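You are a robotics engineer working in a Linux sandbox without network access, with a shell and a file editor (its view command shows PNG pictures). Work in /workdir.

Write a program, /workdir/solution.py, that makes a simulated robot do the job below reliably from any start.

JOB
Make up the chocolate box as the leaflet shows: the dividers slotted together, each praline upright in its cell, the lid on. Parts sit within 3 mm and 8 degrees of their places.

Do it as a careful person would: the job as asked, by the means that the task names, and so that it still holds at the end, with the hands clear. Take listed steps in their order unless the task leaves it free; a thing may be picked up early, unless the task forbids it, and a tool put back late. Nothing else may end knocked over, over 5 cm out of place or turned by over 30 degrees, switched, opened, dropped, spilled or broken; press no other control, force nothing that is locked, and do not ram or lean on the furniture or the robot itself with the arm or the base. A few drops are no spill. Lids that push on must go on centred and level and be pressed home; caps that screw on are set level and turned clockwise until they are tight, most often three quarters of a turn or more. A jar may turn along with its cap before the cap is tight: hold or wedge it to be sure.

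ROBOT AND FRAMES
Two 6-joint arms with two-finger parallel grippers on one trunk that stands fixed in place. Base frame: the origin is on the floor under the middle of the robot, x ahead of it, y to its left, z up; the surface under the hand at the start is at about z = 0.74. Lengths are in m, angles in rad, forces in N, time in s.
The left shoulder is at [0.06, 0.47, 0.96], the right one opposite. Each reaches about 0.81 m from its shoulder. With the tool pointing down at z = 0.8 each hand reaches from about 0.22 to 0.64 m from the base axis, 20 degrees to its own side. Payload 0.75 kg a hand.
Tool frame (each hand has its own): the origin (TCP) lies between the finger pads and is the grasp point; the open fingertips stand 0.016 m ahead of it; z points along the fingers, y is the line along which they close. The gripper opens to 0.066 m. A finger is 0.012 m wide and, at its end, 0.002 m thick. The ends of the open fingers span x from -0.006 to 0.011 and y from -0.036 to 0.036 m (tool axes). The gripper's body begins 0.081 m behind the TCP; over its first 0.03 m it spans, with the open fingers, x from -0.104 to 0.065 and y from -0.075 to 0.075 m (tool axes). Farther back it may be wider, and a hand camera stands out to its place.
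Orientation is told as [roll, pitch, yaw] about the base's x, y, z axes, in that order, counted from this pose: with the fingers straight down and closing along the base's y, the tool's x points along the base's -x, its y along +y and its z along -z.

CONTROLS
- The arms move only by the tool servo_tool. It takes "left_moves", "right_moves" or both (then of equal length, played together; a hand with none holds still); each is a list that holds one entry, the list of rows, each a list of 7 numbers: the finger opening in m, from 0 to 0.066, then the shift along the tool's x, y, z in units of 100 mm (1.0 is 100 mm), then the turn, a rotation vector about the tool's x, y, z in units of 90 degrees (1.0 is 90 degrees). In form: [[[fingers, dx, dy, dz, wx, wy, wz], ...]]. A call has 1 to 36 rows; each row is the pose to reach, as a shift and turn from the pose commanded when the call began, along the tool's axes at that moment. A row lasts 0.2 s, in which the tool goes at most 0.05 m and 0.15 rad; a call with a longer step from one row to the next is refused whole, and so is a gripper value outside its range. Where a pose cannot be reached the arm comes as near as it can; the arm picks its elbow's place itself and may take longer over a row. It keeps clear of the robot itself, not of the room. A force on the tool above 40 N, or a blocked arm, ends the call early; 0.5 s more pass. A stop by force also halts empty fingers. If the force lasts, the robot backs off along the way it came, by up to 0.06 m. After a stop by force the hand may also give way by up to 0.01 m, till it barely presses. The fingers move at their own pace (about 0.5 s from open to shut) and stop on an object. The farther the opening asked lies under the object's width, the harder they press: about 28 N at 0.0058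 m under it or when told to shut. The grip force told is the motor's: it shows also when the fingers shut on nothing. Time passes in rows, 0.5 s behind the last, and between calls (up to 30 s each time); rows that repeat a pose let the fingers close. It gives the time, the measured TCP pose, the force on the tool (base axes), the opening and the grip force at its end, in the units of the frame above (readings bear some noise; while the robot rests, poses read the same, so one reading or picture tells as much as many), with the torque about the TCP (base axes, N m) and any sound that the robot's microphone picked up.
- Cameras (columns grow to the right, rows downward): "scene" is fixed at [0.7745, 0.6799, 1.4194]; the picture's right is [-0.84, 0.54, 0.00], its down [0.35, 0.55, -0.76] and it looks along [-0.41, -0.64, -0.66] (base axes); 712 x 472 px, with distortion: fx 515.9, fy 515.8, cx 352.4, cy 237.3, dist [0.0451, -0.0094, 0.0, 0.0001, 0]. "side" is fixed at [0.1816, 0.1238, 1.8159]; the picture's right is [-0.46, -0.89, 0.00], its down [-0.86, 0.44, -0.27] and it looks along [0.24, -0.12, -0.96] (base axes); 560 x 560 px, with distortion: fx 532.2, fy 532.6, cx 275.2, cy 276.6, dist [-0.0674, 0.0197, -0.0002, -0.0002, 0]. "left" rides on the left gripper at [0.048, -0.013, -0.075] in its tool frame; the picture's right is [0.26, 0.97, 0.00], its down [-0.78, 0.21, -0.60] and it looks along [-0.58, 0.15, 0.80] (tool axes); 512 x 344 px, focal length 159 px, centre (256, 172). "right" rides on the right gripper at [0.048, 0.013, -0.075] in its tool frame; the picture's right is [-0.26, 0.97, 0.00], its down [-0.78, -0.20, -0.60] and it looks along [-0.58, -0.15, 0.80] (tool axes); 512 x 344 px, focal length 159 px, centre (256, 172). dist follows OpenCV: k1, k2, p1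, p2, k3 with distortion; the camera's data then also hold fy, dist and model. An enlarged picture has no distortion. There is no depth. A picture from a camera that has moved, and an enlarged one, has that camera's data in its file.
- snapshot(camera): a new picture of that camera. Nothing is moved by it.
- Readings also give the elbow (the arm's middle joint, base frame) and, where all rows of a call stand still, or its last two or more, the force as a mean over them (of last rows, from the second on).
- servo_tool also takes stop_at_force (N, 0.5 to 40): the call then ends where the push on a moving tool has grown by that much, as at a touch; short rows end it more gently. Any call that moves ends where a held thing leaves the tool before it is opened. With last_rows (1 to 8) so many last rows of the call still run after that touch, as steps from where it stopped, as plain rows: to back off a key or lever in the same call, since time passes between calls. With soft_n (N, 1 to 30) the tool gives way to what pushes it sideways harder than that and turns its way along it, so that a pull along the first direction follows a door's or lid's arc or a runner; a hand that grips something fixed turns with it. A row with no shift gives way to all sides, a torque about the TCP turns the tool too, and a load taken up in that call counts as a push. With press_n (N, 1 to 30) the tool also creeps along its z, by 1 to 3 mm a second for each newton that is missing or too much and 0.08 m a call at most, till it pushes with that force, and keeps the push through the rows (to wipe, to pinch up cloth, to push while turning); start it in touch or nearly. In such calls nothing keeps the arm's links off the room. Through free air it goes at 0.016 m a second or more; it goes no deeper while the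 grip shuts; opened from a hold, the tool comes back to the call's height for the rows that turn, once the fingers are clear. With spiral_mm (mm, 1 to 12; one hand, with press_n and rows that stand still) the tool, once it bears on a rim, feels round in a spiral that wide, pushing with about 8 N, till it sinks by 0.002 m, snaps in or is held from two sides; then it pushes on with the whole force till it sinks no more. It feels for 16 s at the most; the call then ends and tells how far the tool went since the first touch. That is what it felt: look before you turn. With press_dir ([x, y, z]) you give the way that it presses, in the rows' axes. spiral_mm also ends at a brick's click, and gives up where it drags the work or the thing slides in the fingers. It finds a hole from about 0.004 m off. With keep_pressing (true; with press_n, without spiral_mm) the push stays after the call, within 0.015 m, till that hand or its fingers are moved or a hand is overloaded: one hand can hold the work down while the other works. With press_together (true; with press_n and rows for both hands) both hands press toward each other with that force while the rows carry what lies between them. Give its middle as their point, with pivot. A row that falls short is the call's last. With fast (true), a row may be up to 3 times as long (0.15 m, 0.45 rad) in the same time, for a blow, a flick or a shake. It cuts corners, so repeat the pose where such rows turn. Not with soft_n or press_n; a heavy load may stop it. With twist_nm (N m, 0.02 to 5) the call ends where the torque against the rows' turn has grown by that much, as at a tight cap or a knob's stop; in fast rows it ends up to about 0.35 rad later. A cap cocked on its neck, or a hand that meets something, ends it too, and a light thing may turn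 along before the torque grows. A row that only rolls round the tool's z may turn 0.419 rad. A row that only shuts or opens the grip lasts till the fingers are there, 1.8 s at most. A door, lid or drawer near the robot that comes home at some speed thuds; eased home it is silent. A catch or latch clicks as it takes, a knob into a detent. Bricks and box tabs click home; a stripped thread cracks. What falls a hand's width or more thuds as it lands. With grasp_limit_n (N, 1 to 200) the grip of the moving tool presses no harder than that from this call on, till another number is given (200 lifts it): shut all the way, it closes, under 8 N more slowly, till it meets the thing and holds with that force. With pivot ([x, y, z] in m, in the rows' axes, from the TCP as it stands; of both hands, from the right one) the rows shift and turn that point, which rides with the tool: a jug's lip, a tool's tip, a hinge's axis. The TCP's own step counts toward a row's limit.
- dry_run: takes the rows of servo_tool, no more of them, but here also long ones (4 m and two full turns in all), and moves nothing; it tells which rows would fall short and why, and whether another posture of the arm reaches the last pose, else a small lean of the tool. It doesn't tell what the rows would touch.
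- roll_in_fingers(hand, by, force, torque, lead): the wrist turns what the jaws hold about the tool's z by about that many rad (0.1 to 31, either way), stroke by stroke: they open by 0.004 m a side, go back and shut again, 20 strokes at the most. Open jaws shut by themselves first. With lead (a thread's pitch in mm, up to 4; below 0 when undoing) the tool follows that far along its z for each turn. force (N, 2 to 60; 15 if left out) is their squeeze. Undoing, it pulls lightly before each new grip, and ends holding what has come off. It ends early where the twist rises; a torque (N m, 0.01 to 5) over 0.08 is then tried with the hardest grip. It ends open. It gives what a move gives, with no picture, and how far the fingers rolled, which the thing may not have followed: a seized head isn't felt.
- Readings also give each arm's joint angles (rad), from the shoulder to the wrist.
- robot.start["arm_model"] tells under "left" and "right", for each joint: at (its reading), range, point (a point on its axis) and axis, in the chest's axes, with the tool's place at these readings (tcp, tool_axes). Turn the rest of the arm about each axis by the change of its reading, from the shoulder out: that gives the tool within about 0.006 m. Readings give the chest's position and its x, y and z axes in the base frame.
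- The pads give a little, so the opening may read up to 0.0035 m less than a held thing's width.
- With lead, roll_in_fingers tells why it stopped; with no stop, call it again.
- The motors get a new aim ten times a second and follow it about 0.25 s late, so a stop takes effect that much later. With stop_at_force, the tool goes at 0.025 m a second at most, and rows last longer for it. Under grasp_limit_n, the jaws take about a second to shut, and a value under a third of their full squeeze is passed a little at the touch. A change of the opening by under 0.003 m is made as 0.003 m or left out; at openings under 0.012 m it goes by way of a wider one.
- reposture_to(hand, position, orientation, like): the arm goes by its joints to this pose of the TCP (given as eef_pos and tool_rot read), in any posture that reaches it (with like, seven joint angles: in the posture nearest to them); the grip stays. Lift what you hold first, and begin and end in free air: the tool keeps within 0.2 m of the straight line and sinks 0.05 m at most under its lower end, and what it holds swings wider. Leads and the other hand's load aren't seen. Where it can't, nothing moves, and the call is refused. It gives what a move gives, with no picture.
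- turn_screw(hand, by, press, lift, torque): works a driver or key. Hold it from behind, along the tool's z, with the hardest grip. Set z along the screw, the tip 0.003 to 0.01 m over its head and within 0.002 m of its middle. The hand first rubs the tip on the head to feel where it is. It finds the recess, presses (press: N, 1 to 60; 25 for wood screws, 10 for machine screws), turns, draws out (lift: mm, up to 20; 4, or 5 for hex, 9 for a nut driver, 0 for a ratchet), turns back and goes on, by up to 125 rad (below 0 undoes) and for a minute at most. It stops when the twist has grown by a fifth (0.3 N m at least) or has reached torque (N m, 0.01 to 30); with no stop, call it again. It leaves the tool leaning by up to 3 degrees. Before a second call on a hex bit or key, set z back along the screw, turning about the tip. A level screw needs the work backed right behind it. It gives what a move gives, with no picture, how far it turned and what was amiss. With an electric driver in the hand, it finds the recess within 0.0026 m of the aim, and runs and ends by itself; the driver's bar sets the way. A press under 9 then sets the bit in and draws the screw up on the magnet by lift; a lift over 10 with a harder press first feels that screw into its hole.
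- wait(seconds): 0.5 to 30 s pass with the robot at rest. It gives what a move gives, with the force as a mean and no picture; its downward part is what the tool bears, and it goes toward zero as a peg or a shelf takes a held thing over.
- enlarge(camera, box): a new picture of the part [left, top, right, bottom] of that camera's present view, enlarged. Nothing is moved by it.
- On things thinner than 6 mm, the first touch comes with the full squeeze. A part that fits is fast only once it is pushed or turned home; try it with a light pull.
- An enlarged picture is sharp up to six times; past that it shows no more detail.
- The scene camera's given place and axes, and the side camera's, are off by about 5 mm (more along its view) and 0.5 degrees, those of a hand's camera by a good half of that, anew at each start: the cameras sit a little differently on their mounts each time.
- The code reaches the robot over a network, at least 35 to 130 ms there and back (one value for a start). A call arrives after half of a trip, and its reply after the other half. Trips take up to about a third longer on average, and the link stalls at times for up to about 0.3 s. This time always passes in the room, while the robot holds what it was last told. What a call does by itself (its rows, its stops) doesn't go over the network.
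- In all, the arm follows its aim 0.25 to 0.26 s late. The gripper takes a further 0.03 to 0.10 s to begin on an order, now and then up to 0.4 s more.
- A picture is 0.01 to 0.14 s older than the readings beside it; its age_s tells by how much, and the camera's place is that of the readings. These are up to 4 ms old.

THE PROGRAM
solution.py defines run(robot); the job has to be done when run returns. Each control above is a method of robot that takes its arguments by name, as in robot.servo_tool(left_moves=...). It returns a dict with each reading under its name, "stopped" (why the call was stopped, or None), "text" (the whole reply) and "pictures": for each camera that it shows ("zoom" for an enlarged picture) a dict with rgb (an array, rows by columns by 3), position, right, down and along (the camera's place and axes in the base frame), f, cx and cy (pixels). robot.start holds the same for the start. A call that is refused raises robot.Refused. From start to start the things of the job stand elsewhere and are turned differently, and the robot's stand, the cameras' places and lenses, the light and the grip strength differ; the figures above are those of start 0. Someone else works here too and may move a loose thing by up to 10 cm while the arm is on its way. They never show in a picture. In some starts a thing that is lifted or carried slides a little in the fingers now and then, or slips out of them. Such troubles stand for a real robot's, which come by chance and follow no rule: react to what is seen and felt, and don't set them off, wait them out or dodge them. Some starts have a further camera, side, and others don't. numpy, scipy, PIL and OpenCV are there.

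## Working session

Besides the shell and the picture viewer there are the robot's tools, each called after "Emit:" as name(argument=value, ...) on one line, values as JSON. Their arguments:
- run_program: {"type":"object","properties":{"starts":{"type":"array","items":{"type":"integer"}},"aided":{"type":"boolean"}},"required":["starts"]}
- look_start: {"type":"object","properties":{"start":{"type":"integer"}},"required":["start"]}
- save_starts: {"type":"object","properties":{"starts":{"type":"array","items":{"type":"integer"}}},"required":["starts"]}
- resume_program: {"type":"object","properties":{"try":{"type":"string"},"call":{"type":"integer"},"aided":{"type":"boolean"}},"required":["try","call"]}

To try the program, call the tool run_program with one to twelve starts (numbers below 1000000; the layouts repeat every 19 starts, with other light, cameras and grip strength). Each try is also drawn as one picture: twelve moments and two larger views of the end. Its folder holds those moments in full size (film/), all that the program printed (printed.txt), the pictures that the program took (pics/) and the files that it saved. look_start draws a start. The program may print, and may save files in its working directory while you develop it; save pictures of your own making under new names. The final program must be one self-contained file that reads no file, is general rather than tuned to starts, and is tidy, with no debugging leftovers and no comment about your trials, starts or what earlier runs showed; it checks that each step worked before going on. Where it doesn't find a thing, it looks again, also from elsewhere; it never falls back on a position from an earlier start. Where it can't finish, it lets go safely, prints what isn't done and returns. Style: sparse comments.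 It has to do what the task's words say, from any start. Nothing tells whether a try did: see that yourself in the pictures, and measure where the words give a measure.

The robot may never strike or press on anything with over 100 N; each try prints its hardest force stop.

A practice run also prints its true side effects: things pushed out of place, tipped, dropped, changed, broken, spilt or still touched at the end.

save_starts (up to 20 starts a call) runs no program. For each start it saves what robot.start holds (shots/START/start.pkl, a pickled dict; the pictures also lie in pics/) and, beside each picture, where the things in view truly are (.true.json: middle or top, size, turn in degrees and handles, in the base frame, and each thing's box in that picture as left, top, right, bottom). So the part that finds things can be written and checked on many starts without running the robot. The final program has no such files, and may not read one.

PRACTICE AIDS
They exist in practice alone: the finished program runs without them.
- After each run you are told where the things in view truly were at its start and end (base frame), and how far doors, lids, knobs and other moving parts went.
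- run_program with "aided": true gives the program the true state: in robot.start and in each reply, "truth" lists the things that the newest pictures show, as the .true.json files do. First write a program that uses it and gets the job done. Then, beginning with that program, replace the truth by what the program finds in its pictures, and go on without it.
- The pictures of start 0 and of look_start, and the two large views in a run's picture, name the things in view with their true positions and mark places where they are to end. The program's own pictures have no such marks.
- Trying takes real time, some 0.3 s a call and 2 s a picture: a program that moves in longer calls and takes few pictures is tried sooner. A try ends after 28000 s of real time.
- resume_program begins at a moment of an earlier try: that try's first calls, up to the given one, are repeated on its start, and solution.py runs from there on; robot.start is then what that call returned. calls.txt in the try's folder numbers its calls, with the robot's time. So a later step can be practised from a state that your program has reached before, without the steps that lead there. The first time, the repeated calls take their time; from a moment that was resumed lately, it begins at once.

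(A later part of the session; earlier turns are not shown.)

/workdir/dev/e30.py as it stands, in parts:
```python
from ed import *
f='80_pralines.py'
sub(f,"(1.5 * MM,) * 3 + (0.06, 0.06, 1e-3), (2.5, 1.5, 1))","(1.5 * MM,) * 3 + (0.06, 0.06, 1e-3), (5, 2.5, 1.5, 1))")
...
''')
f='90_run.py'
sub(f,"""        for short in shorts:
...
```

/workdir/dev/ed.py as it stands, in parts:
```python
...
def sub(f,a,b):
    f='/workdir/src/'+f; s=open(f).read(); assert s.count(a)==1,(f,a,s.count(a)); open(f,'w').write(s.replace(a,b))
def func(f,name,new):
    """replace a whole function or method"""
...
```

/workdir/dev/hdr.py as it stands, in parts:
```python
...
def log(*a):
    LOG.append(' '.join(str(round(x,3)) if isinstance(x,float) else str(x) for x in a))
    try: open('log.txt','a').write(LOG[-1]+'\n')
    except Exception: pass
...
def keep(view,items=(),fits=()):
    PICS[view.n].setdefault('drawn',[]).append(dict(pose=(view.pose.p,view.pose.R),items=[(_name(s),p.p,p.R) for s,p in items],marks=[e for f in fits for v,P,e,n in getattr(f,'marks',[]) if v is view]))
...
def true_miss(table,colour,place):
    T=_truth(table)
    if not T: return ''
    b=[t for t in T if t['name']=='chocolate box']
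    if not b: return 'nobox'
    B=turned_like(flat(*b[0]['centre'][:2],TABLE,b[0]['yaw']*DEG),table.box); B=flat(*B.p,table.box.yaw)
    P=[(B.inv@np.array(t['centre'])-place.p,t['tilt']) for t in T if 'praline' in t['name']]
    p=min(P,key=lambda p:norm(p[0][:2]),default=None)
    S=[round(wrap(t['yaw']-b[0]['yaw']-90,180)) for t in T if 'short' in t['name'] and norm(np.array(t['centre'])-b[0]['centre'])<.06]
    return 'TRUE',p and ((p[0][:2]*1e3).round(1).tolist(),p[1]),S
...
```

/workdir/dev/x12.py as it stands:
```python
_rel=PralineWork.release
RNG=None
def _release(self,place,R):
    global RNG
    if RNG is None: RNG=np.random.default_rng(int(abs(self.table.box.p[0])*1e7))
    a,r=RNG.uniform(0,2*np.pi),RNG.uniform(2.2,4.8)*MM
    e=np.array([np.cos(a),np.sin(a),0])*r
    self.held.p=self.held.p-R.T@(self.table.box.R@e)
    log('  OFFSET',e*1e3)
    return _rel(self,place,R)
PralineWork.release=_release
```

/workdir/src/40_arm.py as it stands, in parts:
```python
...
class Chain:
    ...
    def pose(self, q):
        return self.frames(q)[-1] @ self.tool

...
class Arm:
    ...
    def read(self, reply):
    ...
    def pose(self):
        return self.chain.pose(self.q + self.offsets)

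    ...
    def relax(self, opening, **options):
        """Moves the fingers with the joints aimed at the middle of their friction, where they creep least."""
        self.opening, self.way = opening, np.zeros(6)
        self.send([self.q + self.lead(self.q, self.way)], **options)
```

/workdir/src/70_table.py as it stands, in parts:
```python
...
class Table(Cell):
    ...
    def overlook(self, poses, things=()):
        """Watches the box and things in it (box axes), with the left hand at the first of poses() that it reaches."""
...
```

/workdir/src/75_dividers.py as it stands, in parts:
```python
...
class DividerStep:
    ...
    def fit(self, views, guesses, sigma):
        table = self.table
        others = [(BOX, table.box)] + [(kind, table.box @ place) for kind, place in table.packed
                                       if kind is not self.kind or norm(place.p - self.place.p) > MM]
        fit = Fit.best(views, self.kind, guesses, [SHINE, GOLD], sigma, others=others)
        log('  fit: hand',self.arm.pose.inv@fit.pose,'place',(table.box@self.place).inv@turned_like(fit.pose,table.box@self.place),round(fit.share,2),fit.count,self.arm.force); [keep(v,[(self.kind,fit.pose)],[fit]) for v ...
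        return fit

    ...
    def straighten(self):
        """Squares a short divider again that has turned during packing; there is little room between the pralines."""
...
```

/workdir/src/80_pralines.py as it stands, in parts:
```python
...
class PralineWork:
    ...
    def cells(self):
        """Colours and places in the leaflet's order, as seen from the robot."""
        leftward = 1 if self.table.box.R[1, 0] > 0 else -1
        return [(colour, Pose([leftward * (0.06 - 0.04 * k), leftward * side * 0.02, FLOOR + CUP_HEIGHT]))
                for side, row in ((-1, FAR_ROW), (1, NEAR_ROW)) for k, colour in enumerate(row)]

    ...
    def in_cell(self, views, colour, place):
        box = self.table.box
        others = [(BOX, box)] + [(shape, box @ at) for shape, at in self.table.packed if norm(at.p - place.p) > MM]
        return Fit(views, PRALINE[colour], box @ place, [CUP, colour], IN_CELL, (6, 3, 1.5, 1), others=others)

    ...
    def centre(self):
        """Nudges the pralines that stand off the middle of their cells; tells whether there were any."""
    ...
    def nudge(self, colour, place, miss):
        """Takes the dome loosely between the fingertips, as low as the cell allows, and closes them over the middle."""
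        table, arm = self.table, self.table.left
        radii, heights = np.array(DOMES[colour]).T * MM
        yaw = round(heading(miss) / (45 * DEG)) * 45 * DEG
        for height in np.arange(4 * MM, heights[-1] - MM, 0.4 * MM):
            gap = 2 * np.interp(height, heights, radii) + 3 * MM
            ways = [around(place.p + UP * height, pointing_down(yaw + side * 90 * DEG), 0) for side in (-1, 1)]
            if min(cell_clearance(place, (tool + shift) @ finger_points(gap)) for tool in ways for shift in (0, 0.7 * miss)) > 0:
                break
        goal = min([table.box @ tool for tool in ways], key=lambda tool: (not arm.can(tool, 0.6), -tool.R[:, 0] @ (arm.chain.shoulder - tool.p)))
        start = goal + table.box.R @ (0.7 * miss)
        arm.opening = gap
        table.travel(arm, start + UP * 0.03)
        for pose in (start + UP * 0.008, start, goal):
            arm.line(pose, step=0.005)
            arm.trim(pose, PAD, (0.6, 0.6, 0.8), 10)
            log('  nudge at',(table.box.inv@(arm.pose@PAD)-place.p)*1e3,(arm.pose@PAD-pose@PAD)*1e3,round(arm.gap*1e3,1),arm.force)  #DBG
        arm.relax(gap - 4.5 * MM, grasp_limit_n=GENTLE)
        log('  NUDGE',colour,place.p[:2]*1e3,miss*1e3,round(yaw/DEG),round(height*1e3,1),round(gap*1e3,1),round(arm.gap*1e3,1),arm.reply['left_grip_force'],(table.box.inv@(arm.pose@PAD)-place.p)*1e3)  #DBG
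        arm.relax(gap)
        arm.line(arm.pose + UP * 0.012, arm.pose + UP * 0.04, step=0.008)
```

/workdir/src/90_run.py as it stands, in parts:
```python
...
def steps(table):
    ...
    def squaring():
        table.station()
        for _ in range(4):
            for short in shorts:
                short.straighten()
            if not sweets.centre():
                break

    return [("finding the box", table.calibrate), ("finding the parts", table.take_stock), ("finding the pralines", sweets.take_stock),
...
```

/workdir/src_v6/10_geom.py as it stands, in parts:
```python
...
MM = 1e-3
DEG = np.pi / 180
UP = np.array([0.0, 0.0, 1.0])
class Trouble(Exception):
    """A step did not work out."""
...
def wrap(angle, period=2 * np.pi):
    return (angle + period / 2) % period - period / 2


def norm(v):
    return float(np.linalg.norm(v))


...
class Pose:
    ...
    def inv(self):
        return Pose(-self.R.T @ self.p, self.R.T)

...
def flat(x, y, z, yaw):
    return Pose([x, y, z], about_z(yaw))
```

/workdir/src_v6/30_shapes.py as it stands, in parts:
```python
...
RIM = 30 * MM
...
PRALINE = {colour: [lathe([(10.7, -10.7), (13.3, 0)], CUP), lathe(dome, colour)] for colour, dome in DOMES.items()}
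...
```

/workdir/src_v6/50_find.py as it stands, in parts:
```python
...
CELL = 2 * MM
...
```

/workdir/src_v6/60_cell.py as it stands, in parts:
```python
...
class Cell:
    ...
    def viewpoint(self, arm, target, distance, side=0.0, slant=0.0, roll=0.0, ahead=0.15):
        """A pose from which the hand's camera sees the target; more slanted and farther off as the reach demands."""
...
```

View /workdir/v/a.png

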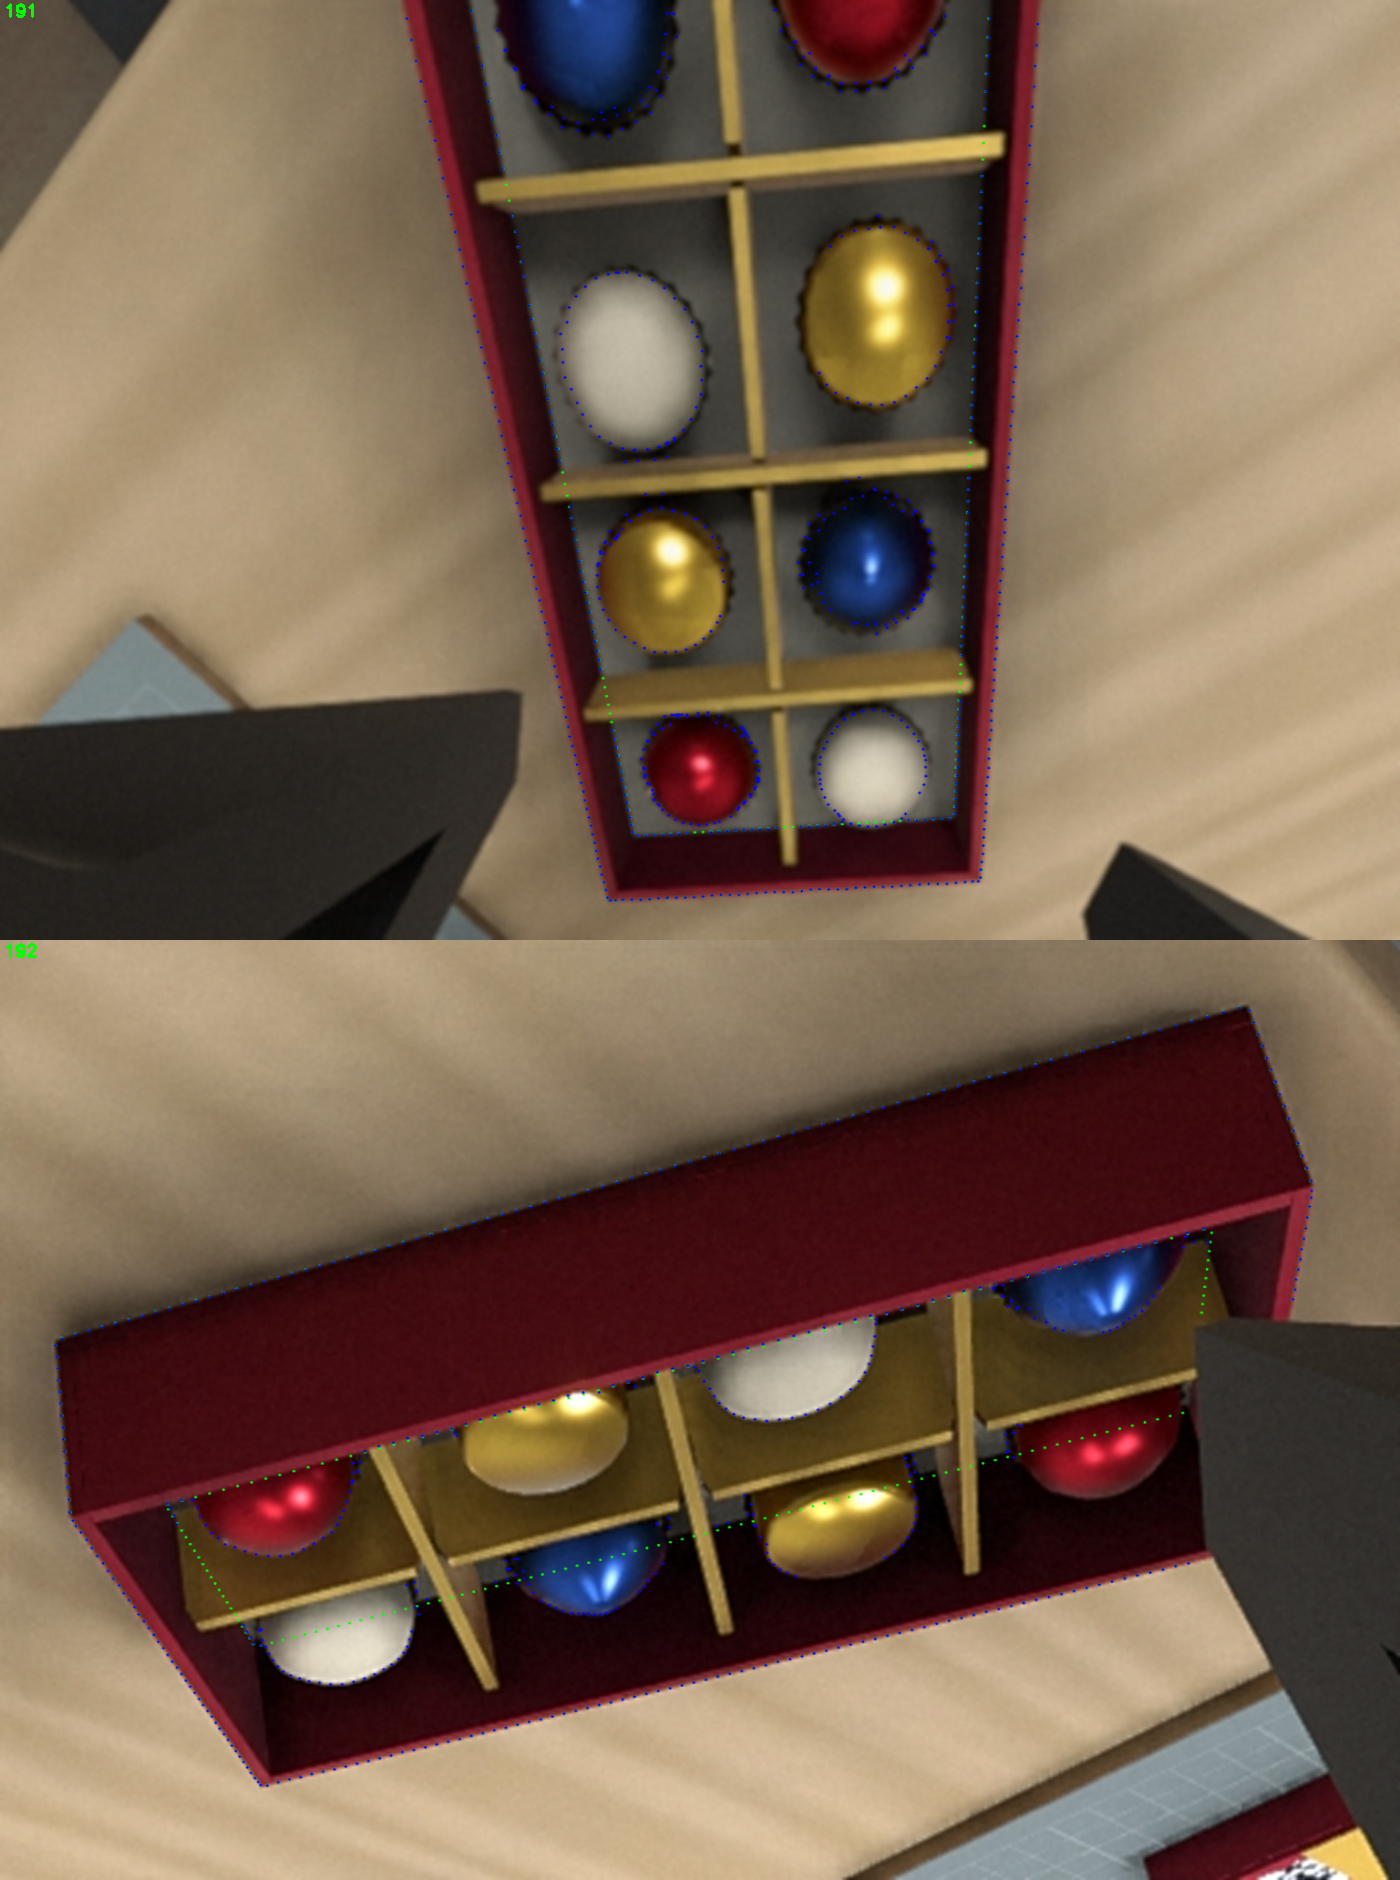

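```bash
cd /workdir/dev; cat > e31.py <<'E'
from ed import *
f='80_pralines.py'
func(f,'centre','''
    def off_centre(self, tolerance):
        """Colours, places and misses of the pralines that stand off the middle of their cells."""
        table = self.table
        views = table.overlook(lambda: [table.viewpoint(table.left, table.box.p + UP * RIM, 0.21, side, ahead=0.25) for side in (0, 0.4, -0.4)])
        fits = [(colour, place, self.in_cell(views, colour, place)) for colour, place in self.cells()]
        misses = [(colour, place, (table.box.inv @ fit.pose.p - place.p) * [1, 1, 0]) for colour, place, fit in fits if fit.share > 0.25]
        for c,p,f in fits: log(' CELL',c,views[0].n,views[1].n,p.p[:2]*1e3,(table.box.inv@f.pose.p-p.p)*1e3,round(f.share,2),f.count,true_miss(table,c,p)); [keep(v,[(PRALINE[c],f.pose)],[f]) for v in views]  #DBG
        return [each for each in misses if norm(each[2]) > tolerance]
''')
sub(f,"""        goal = min([table.box @ tool for tool in ways], key""","""        goal = min([table.box @ tool + UP * -1.2 * MM for tool in ways], key""")
sub(f,"arm.relax(gap - 4.5 * MM,","arm.relax(gap - 7 * MM,")
f='90_run.py'
sub(f,"""        for _ in range(4):
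            for short in shorts:
                short.straighten()
            if not sweets.centre():
                break
""","""        for tolerance in np.linspace(2.2, 3.2, 6) * MM:
            for short in shorts:
                short.straighten()
            misses = sweets.off_centre(tolerance)
            if not misses:
                return
            for miss in misses:
                sweets.nudge(*miss)
        raise Trouble("a praline could not be centred")
""")
s=open('hdr.py').read()
s=s.replace("B=flat(*B.p,table.box.yaw)","B=flat(*B.p,B.yaw+np.clip(wrap(table.box.yaw-B.yaw),-.4*DEG,.4*DEG))")
open('hdr.py','w').write(s)
E
PYTHONPATH=. python3 e31.py; cd ..; python3 build.py dev dev/x12.py; for d in runs/0[12][0-9]_*; do [ -f $d/log.txt ] && grep -H -B1 "^STOP" $d/log.txt | grep -v '^--' | grep STOP | cut -c1-190 ; done | tail -50
```

```text
2216 lines
runs/020_start48/log.txt:STOP right stopped in row 1 (right hand): the held thing left the tool; the commanded pose is now the measured one [ 4.5  6.8 -0.5] 707.9 <[326.7 -28.6 782.5] [-75.5
runs/020_start48/log.txt:STOP right stopped in row 2 (right hand): the held thing left the tool; the commanded pose is now the measured one [3.7 7.3 0.3] 819.3 <[285.6  88.3 785.5] [-149.1  
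runs/020_start48/log.txt:STOP right stopped in row 2 (right hand): the held thing left the tool; the commanded pose is now the measured one [-1.7 -4.5 -0.2] 836.8 <[287.2  90.5 784.3] [-127.
runs/020_start48/log.txt:STOP right stopped in row 2 (right hand): the held thing left the tool; the commanded pose is now the measured one [-1.9 -4.9 -0.5] 852.2 <[286.1  87.9 783.3] [-119.
runs/022_start19/log.txt:STOP right stopped in row 4 (right hand): the held thing left the tool; the commanded pose is now the measured one [ 0.3  0.5 -1.2] 528.7 <[ 512.9 -338.9  802.9] [-2
runs/022_start46/log.txt:STOP left stopped in row 9 (left hand): the held thing left the tool; the commanded pose is now the measured one [ 5.4 -5.6  0.7] 259.8 <[379.5  61.6 789.9] [ 79.5 1
runs/022_start47/log.txt:STOP right stopped in row 4 (right hand): the held thing left the tool; the commanded pose is now the measured one [-2.9 -3.7 -0.6] 591.8 <[289.9 -84.5 799.3] [-107.
runs/022_start50/log.txt:STOP right stopped in row 4 (right hand): the held thing left the tool; the commanded pose is now the measured one [ 3.3  1.3 -0.7] 513.5 <[ 538.6 -240.6  801.8] [-3
runs/022_start50/log.txt:STOP right stopped in row 4 (right hand): the held thing left the tool; the commanded pose is now the measured one [ 4.6  1.4 -0.2] 535.7 <[ 534.2 -242.   794.3] [-4
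runs/022_start50/log.txt:STOP right stopped in row 4 (right hand): the held thing left the tool; the commanded pose is now the measured one [ 3.7  1.7 -0.6] 558.4 <[ 536.2 -241.8  795.8] [-4
runs/022_start50/log.txt:STOP right stopped in row 4 (right hand): the held thing left the tool; the commanded pose is now the measured one [3.7 3.3 1.1] 809.7 <[525.7 -91.9 805.1] [-62.4 15
runs/022_start52/log.txt:STOP right stopped in row 4 (right hand): the held thing left the tool; the commanded pose is now the measured one [ 1.5  0.2 -0.7] 553.1 <[ 456.8 -398.   803.5] [-2
runs/022_start52/log.txt:STOP right stopped in row 1 (right hand): the held thing left the tool; the commanded pose is now the measured one [4.5 1.5 0. ] 587.2 <[ 535.  -365.8  783.2] [-23.4
runs/022_start52/log.txt:STOP right stopped in row 4 (right hand): the held thing left the tool; the commanded pose is now the measured one [ 7.8  3.7 -0.4] 688.1 <[ 574.1 -220.3  803.4] [-4
runs/022_start52/log.txt:STOP right stopped in row 4 (right hand): the held thing left the tool; the commanded pose is now the measured one [7.9 3.7 1.2] 711.6 <[ 574.  -220.7  801.8] [-45.1
runs/022_start52/log.txt:STOP right stopped in row 3 (right hand): the held thing left the tool; the commanded pose is now the measured one [-1.  -0.2  0. ] 864.1 <[ 483.1 -560.3  796.4] [ 2
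runs/022_start52/log.txt:STOP right stopped in row 4 (right hand): the held thing left the tool; the commanded pose is now the measured one [-1.2  1.  -1.1] 885.6 <[ 486.5 -559.9  798.1] [ 2
runs/022_start52/log.txt:STOP right stopped in row 4 (right hand): the held thing left the tool; the commanded pose is now the measured one [-2.9  0.  -0.1] 906.4 <[ 484.5 -558.   795.3] [ 2
runs/022_start52/log.txt:STOP right stopped in row 3 (right hand): the held thing left the tool; the commanded pose is now the measured one [ 6.4 -1.1 -0.5] 928.1 <[ 487.  -556.9  797.4] [ 2
runs/022_start52/log.txt:STOP right stopped in row 4 (right hand): the held thing left the tool; the commanded pose is now the measured one [ 2.6 -1.2  0.8] 949.0 <[ 484.3 -556.6  794.7] [ -
runs/022_start52/log.txt:STOP right stopped in row 4 (right hand): the held thing left the tool; the commanded pose is now the measured one [ 3.8 -0.7  0.5] 969.7 <[ 487.2 -555.   795.5] [ 2
runs/022_start52/log.txt:STOP right stopped in row 4 (right hand): the held thing left the tool; the commanded pose is now the measured one [-1.3  0.1 -0.7] 1013.9 <[ 484.3 -557.1  796.8] [ 
runs/022_start52/log.txt:STOP right stopped in row 4 (right hand): the held thing left the tool; the commanded pose is now the measured one [-1.4  0.3 -0.1] 1057.9 <[ 487.7 -557.7  796.6] [ 
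runs/022_start56/log.txt:STOP right stopped in row 4 (right hand): the held thing left the tool; the commanded pose is now the measured one [ 4.7  4.8 -0.5] 712.8 <[439.5   7.2 791.9] [-81.4
runs/024_start58/log.txt:STOP right stopped in row 4 (right hand): the held thing left the tool; the commanded pose is now the measured one [-3.5 -0.3 -0.1] 593.7 <[ 550.  -423.   804.7] [  
runs/024_start68/log.txt:STOP left None [ 1.8 -2.   4.1] 446.1 <[223.1 122.1 827.3] [155.7  89.2  -0.2]>
runs/024_start68/log.txt:STOP left None [ 1.6 -2.5  3.8] 449.6 <[221.2 123.4 833. ] [-156.   -89.3    0.1]>
runs/024_start68/log.txt:STOP left None [ 1.2 -2.1  4.4] 453.4 <[221.6 124.2 827.6] [-155.8  -89.7    0.1]>
runs/024_start68/log.txt:STOP left None [ 2.1 -2.   4.8] 457.0 <[221.2 124.6 832. ] [-155.5  -89.7    0. ]>
runs/024_start68/log.txt:STOP left None [ 0.6 -1.8  3.8] 460.8 <[222.3 122.3 825.5] [-155.9  -89.7    0.1]>
runs/024_start68/log.txt:STOP left None [ 1.6 -2.5  4.9] 464.3 <[222.7 123.1 826.4] [-155.8  -89.8   -0. ]>
runs/024_start68/log.txt:STOP left None [ 1.3 -2.2  3.6] 467.9 <[222.5 123.6 829.1] [-155.6  -89.7    0.1]>
runs/024_start68/log.txt:STOP left None [ 0.3 -2.3  4.2] 471.4 <[220.5 123.8 833.4] [-155.2  -89.4    0. ]>
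runs/024_start68/log.txt:STOP left None [ 1.4 -1.7  5.1] 475.2 <[222.1 124.3 826.4] [-155.5  -89.8   -0.1]>
runs/024_start68/log.txt:STOP left None [ 0.4 -1.4  4.6] 478.8 <[223.2 124.1 823.8] [-155.4  -89.7   -0. ]>
runs/024_start68/log.txt:STOP left None [ 1.3 -2.2  4.2] 482.3 <[222.  125.6 830.5] [-155.5  -89.8   -0.1]>
runs/024_start68/log.txt:STOP left None [ 2.1 -3.5  3.9] 486.1 <[221.8 125.8 830.2] [-155.6  -89.6   -0.1]>
runs/024_start68/log.txt:STOP left None [ 2.2 -2.2  4.7] 489.9 <[221.8 125.8 830.4] [-155.4  -89.4   -0.1]>
runs/024_start68/log.txt:STOP left None [ 1.4 -2.5  4.8] 493.6 <[220.9 123.2 829.5] [-155.5  -89.5   -0.1]>
runs/025_start68/log.txt:STOP left stopped in row 2 (left hand): the held thing left the tool; the commanded pose is now the measured one [-1.8  1.9 -0.2] 469.0 <[275.1  94.3 786.6] [156.2  
runs/025_start83/log.txt:STOP right stopped in row 16 (right hand): the held thing left the tool; the commanded pose is now the measured one [-1.4 -4.8  0. ] 473.5 <[314.5 112.2 818.3] [-99.
runs/025_start83/log.txt:STOP right stopped in row 1 (right hand): the held thing left the tool; the commanded pose is now the measured one [-3.1 -4.2  0.9] 916.6 <[387.3  71.1 780.6] [-80.9
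runs/025_start83/log.txt:STOP right stopped in row 4 (right hand): the held thing left the tool; the commanded pose is now the measured one [ 3.8  5.3 -0.5] 918.3 <[385.8  67.3 789.9] [-81.5
runs/025_start83/log.txt:STOP right stopped in row 11 (right hand): the held thing left the tool; the commanded pose is now the measured one [-10.4  -6.3   2.4] 994.0 <[ 561.4 -181.8  765.1]
runs/026_start83/log.txt:STOP left stopped in row 2 (left hand): the held thing left the tool; the commanded pose is now the measured one [ 6.2 -7.5  1. ] 1008.8 <[402.3  34.7 837.2] [154.6 
runs/027_start86/log.txt:STOP right stopped in row 4 (right hand): the held thing left the tool; the commanded pose is now the measured one [-1.8 -1.3 -0.2] 877.2 <[ 571.4 -183.4  805.1] [-4
runs/027_start90/log.txt:STOP right stopped in row 4 (right hand): the held thing left the tool; the commanded pose is now the measured one [4.4 0.2 0.4] 753.0 <[ 483.6 -560.   793.9] [ 23. 
runs/027_start94/log.txt:STOP right stopped in row 2 (right hand): the held thing left the tool; the commanded pose is now the measured one [-1.7 -1.3  0.2] 673.2 <[467.  -29.4 785.4] [-63.6
runs/028_start94/log.txt:STOP right stopped in row 4 (right hand): the held thing left the tool; the commanded pose is now the measured one [-4.2 -4.3 -0.7] 745.5 <[439.6   7.9 799. ] [-82.4
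runs/028_start95/log.txt:STOP left stopped in row 5 (left hand): the held thing left the tool; the commanded pose is now the measured one [ 2.6 -4.3 -0.3] 221.4 <[374.6  43.5 789.1] [136.8 1
```

Emit:
run_program(starts=[108,109,110,111,112,113], aided=true)

```text
start 108: the program ran to its end; ended at 1023 s after 871 calls; force stops 0; side effects: none; picture: runs/031_start108/film.png
truly, at the start (base frame, m): chocolate box middle [0.482, 0.147, 0.755], turned 25.0 degrees; long divider middle [0.575, 0.392, 0.756], turned -90.0 degrees; short divider middle [0.505, 0.472, 0.756], turned -90.0 degrees; short divider middle [0.505, 0.352, 0.756], turned -90.0 degrees; short divider middle [0.439, 0.342, 0.756], turned -90.0 degrees; red praline middle [0.604, -0.107, 0.754], turned -56.0 degrees; gold praline middle [0.555, -0.226, 0.756], turned 55.0 degrees; blue praline middle [0.299, -0.034, 0.757], turned 84.0 degrees; white praline middle [0.443, -0.068, 0.756], turned -75.0 degrees; blue praline middle [0.429, -0.226, 0.757], turned 112.0 degrees; white praline middle [0.506, -0.07, 0.756], turned 106.0 degrees; gold praline middle [0.338, -0.261, 0.756], turned -3.0 degrees; red praline middle [0.453, -0.284, 0.756], turned -46.0 degrees; chocolate box lid middle [0.383, 0.506, 0.765], turned 72.0 degrees; chocolate box parts board middle [0.446, -0.156, 0.743], turned -91.0 degrees; chocolate box parts board middle [0.46, 0.412, 0.746], turned -90.0 degrees
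truly, at the end (base frame, m): chocolate box middle [0.365, 0.061, 0.755], turned -29.0 degrees; long divider middle [0.365, 0.061, 0.753], turned -29.0 degrees; short divider middle [0.4, 0.041, 0.753], turned -120.0 degrees; short divider middle [0.364, 0.061, 0.753], turned 60.0 degrees; short divider middle [0.33, 0.08, 0.753], turned 60.0 degrees; red praline middle [0.406, 0.013, 0.753], turned -45.0 degrees; gold praline middle [0.371, 0.033, 0.753], turned 86.0 degrees; blue praline middle [0.302, 0.072, 0.754], turned 99.0 degrees; white praline middle [0.337, 0.055, 0.753], turned -67.0 degrees; blue praline middle [0.392, 0.068, 0.754], turned 139.0 degrees; white praline middle [0.427, 0.047, 0.753], turned 108.0 degrees; gold praline middle [0.359, 0.089, 0.753], turned 42.0 degrees; red praline middle [0.322, 0.107, 0.753], turned -1.0 degrees; chocolate box lid middle [0.364, 0.061, 0.776], turned -29.0 degrees; chocolate box parts board middle [0.455, 0.413, 0.746], turned -91.0 degrees; chocolate box parts board middle [0.446, -0.156, 0.743], turned -91.0 degrees
The chocolate box is made up.

start 109: the program ran to its end; ended at 1028 s after 898 calls; force stops 0; side effects: none; picture: runs/031_start109/film.png
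truly, at the start (base frame, m): chocolate box middle [0.506, 0.0, 0.755], turned 168.0 degrees; long divider middle [0.562, 0.222, 0.756], turned -90.0 degrees; short divider middle [0.491, 0.301, 0.756], turned -90.0 degrees; short divider middle [0.492, 0.181, 0.756], turned -90.0 degrees; short divider middle [0.427, 0.171, 0.756], turned -90.0 degrees; red praline middle [0.3, -0.305, 0.754], turned 68.0 degrees; gold praline middle [0.547, -0.299, 0.756], turned 96.0 degrees; blue praline middle [0.496, -0.467, 0.757], turned -166.0 degrees; white praline middle [0.578, -0.218, 0.756], turned 145.0 degrees; blue praline middle [0.448, -0.289, 0.757], turned -24.0 degrees; white praline middle [0.461, -0.398, 0.756], turned 42.0 degrees; gold praline middle [0.301, -0.25, 0.753], turned -170.0 degrees; red praline middle [0.337, -0.193, 0.756], turned 91.0 degrees; chocolate box lid middle [0.411, 0.367, 0.765], turned 84.0 degrees; chocolate box parts board middle [0.459, -0.333, 0.743], turned -91.0 degrees; chocolate box parts board middle [0.447, 0.241, 0.746], turned -90.0 degrees
truly, at the end (base frame, m): chocolate box middle [0.316, -0.007, 0.755], turned 89.0 degrees; long divider middle [0.316, -0.007, 0.753], turned -91.0 degrees; short divider middle [0.316, 0.033, 0.753], turned 179.0 degrees; short divider middle [0.316, -0.007, 0.753], turned 178.0 degrees; short divider middle [0.315, -0.048, 0.753], turned 179.0 degrees; red praline middle [0.295, -0.069, 0.753], turned 104.0 degrees; gold praline middle [0.335, 0.013, 0.753], turned 121.0 degrees; blue praline middle [0.298, 0.054, 0.754], turned -46.0 degrees; white praline middle [0.295, 0.013, 0.753], turned -112.0 degrees; blue praline middle [0.335, -0.028, 0.754], turned -9.0 degrees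; white praline middle [0.335, -0.067, 0.753], turned 70.0 degrees; gold praline middle [0.293, -0.029, 0.753], turned -135.0 degrees; red praline middle [0.338, 0.053, 0.753], turned 89.0 degrees; chocolate box lid middle [0.316, -0.008, 0.776], turned 89.0 degrees; chocolate box parts board middle [0.459, -0.333, 0.743], turned -91.0 degrees; chocolate box parts board middle [0.446, 0.241, 0.746], turned -90.0 degrees
The chocolate box is made up.

start 110: the program ran to its end; ended at 1050 s after 922 calls; force stops 0; side effects: none; picture: runs/031_start110/film.png
truly, at the start (base frame, m): chocolate box middle [0.475, 0.146, 0.755], turned -54.0 degrees; long divider middle [0.563, 0.42, 0.756], turned -90.0 degrees; short divider middle [0.493, 0.5, 0.756], turned -90.0 degrees; short divider middle [0.493, 0.38, 0.756], turned -90.0 degrees; short divider middle [0.428, 0.37, 0.756], turned -90.0 degrees; red praline middle [0.454, -0.141, 0.756], turned -175.0 degrees; gold praline middle [0.516, -0.061, 0.756], turned -81.0 degrees; blue praline middle [0.473, -0.265, 0.757], turned 0.0 degrees; white praline middle [0.429, -0.269, 0.756], turned -166.0 degrees; blue praline middle [0.345, -0.084, 0.757], turned -169.0 degrees; white praline middle [0.567, -0.066, 0.756], turned -76.0 degrees; gold praline middle [0.314, 0.015, 0.752], turned 179.0 degrees; red praline middle [0.411, 0.004, 0.754], turned -44.0 degrees; chocolate box lid middle [0.35, 0.44, 0.765], turned -90.0 degrees; chocolate box parts board middle [0.429, -0.145, 0.743], turned -91.0 degrees; chocolate box parts board middle [0.448, 0.44, 0.746], turned -90.0 degrees
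truly, at the end (base frame, m): chocolate box middle [0.351, 0.084, 0.755], turned -45.0 degrees; long divider middle [0.352, 0.084, 0.753], turned -44.0 degrees; short divider middle [0.323, 0.112, 0.753], turned -135.0 degrees; short divider middle [0.351, 0.084, 0.753], turned 46.0 degrees; short divider middle [0.38, 0.056, 0.753], turned 43.0 degrees; red praline middle [0.322, 0.139, 0.753], turned -146.0 degrees; gold praline middle [0.353, 0.112, 0.753], turned -83.0 degrees; blue praline middle [0.379, 0.083, 0.754], turned 16.0 degrees; white praline middle [0.408, 0.054, 0.753], turned -151.0 degrees; blue praline middle [0.294, 0.111, 0.754], turned -153.0 degrees; white praline middle [0.323, 0.083, 0.753], turned -78.0 degrees; gold praline middle [0.351, 0.056, 0.753], turned 135.0 degrees; red praline middle [0.381, 0.027, 0.753], turned -134.0 degrees; chocolate box lid middle [0.35, 0.084, 0.776], turned -45.0 degrees; chocolate box parts board middle [0.447, 0.44, 0.746], turned -90.0 degrees; chocolate box parts board middle [0.429, -0.146, 0.743], turned -91.0 degrees
The chocolate box is made up.

start 111: the program ran to its end; ended at 1019 s after 966 calls; force stops 0; side effects: none; picture: runs/031_start111/film.png
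truly, at the start (base frame, m): chocolate box middle [0.522, 0.086, 0.755], turned 147.0 degrees; long divider middle [0.551, 0.313, 0.756], turned -99.0 degrees; short divider middle [0.494, 0.403, 0.756], turned -99.0 degrees; short divider middle [0.475, 0.285, 0.756], turned -99.0 degrees; short divider middle [0.409, 0.285, 0.756], turned -99.0 degrees; red praline middle [0.496, -0.109, 0.756], turned -31.0 degrees; gold praline middle [0.403, -0.293, 0.756], turned 30.0 degrees; blue praline middle [0.426, -0.34, 0.757], turned -130.0 degrees; white praline middle [0.308, -0.102, 0.756], turned -29.0 degrees; blue praline middle [0.448, -0.207, 0.757], turned 30.0 degrees; white praline middle [0.52, -0.225, 0.756], turned -176.0 degrees; gold praline middle [0.528, -0.271, 0.756], turned 79.0 degrees; red praline middle [0.574, -0.297, 0.756], turned 78.0 degrees; chocolate box lid middle [0.382, 0.475, 0.765], turned -135.0 degrees; chocolate box parts board middle [0.455, -0.225, 0.743], turned -87.0 degrees; chocolate box parts board middle [0.44, 0.351, 0.746], turned -99.0 degrees
truly, at the end (base frame, m): chocolate box middle [0.323, 0.027, 0.755], turned 89.0 degrees; long divider middle [0.323, 0.026, 0.753], turned -92.0 degrees; short divider middle [0.323, 0.027, 0.754], turned -3.0 degrees; short divider middle [0.324, 0.067, 0.753], turned 179.0 degrees; short divider middle [0.322, -0.014, 0.753], turned 178.0 degrees; red praline middle [0.301, -0.033, 0.753], turned -32.0 degrees; gold praline middle [0.345, 0.046, 0.753], turned 44.0 degrees; blue praline middle [0.341, 0.007, 0.754], turned -101.0 degrees; white praline middle [0.342, -0.033, 0.753], turned -44.0 degrees; blue praline middle [0.304, 0.086, 0.754], turned 104.0 degrees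; white praline middle [0.304, 0.047, 0.753], turned -163.0 degrees; gold praline middle [0.304, 0.008, 0.753], turned 92.0 degrees; red praline middle [0.344, 0.085, 0.753], turned 121.0 degrees; chocolate box lid middle [0.324, 0.027, 0.776], turned 89.0 degrees; chocolate box parts board middle [0.443, 0.351, 0.746], turned -99.0 degrees; chocolate box parts board middle [0.455, -0.225, 0.743], turned -87.0 degrees
The chocolate box is made up.

start 112: the program ran to its end; ended at 1362 s after 1321 calls; force stops 0; side effects: none; picture: runs/031_start112/film.png
truly, at the start (base frame, m): chocolate box middle [0.468, 0.045, 0.755], turned -76.0 degrees; long divider middle [0.515, 0.275, 0.756], turned -90.0 degrees; short divider middle [0.444, 0.354, 0.756], turned -90.0 degrees; short divider middle [0.445, 0.234, 0.756], turned -90.0 degrees; short divider middle [0.38, 0.223, 0.756], turned -90.0 degrees; red praline middle [0.391, -0.405, 0.756], turned -91.0 degrees; gold praline middle [0.355, -0.149, 0.756], turned 134.0 degrees; blue praline middle [0.391, -0.323, 0.757], turned 24.0 degrees; white praline middle [0.269, -0.178, 0.756], turned -49.0 degrees; blue praline middle [0.501, -0.304, 0.757], turned -111.0 degrees; white praline middle [0.466, -0.378, 0.756], turned -84.0 degrees; gold praline middle [0.523, -0.177, 0.756], turned -111.0 degrees; red praline middle [0.454, -0.213, 0.756], turned -31.0 degrees; chocolate box lid middle [0.373, 0.399, 0.765], turned 83.0 degrees; chocolate box parts board middle [0.396, -0.278, 0.743], turned -93.0 degrees; chocolate box parts board middle [0.4, 0.294, 0.746], turned -90.0 degrees
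truly, at the end (base frame, m): chocolate box middle [0.355, -0.027, 0.755], turned -59.0 degrees; long divider middle [0.354, -0.027, 0.753], turned -61.0 degrees; short divider middle [0.373, -0.062, 0.753], turned 47.0 degrees; short divider middle [0.334, 0.007, 0.753], turned 32.0 degrees; short divider middle [0.354, -0.027, 0.753], turned 32.0 degrees; red praline middle [0.342, 0.032, 0.753], turned -16.0 degrees; gold praline middle [0.391, -0.062, 0.755], turned -126.0 degrees; blue praline middle [0.379, -0.033, 0.754], turned 55.0 degrees; white praline middle [0.412, -0.071, 0.753], turned -44.0 degrees; blue praline middle [0.305, 0.014, 0.754], turned -7.0 degrees; white praline middle [0.325, -0.017, 0.753], turned -23.0 degrees; gold praline middle [0.346, -0.053, 0.753], turned -104.0 degrees; red praline middle [0.371, -0.093, 0.753], turned 13.0 degrees; chocolate box lid middle [0.372, 0.399, 0.765], turned 83.0 degrees; chocolate box parts board middle [0.399, 0.294, 0.746], turned -90.0 degrees; chocolate box parts board middle [0.396, -0.278, 0.743], turned -93.0 degrees
Stopped: a place is out of reach. Not done: checking the filling, the lid.

start 113: the program ran to its end; ended at 1349 s after 1223 calls; force stops 0; side effects: none; picture: runs/031_start113/film.png
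truly, at the start (base frame, m): chocolate box middle [0.489, 0.163, 0.755], turned 78.0 degrees; long divider middle [0.556, 0.431, 0.756], turned -89.0 degrees; short divider middle [0.484, 0.509, 0.756], turned -89.0 degrees; short divider middle [0.487, 0.389, 0.756], turned -89.0 degrees; short divider middle [0.422, 0.378, 0.756], turned -89.0 degrees; red praline middle [0.383, -0.045, 0.756], turned 37.0 degrees; gold praline middle [0.434, -0.232, 0.756], turned 74.0 degrees; blue praline middle [0.53, -0.025, 0.757], turned 117.0 degrees; white praline middle [0.469, -0.028, 0.756], turned -58.0 degrees; blue praline middle [0.322, 0.029, 0.75], turned -91.0 degrees; white praline middle [0.333, -0.275, 0.756], turned 135.0 degrees; gold praline middle [0.557, -0.154, 0.756], turned -17.0 degrees; red praline middle [0.443, 0.01, 0.75], turned 117.0 degrees; chocolate box lid middle [0.34, 0.374, 0.765], turned -101.0 degrees; chocolate box parts board middle [0.423, -0.144, 0.743], turned -91.0 degrees; chocolate box parts board middle [0.441, 0.448, 0.746], turned -89.0 degrees
truly, at the end (base frame, m): chocolate box middle [0.371, 0.07, 0.755], turned 150.0 degrees; long divider middle [0.371, 0.07, 0.753], turned -30.0 degrees; short divider middle [0.371, 0.07, 0.753], turned -120.0 degrees; short divider middle [0.336, 0.09, 0.753], turned 60.0 degrees; short divider middle [0.406, 0.05, 0.753], turned 59.0 degrees; red praline middle [0.33, 0.117, 0.753], turned 58.0 degrees; gold praline middle [0.364, 0.097, 0.753], turned 103.0 degrees; blue praline middle [0.398, 0.075, 0.754], turned 134.0 degrees; white praline middle [0.345, 0.062, 0.753], turned -44.0 degrees; blue praline middle [0.31, 0.082, 0.754], turned 125.0 degrees; white praline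 middle [0.433, 0.056, 0.753], turned 165.0 degrees; gold praline middle [0.381, 0.045, 0.753], turned 15.0 degrees; red praline middle [0.411, 0.021, 0.753], turned 74.0 degrees; chocolate box lid middle [0.37, 0.07, 0.776], turned -30.0 degrees; chocolate box parts board middle [0.437, 0.448, 0.746], turned -89.0 degrees; chocolate box parts board middle [0.424, -0.146, 0.743], turned -92.0 degrees
The chocolate box is made up.
```

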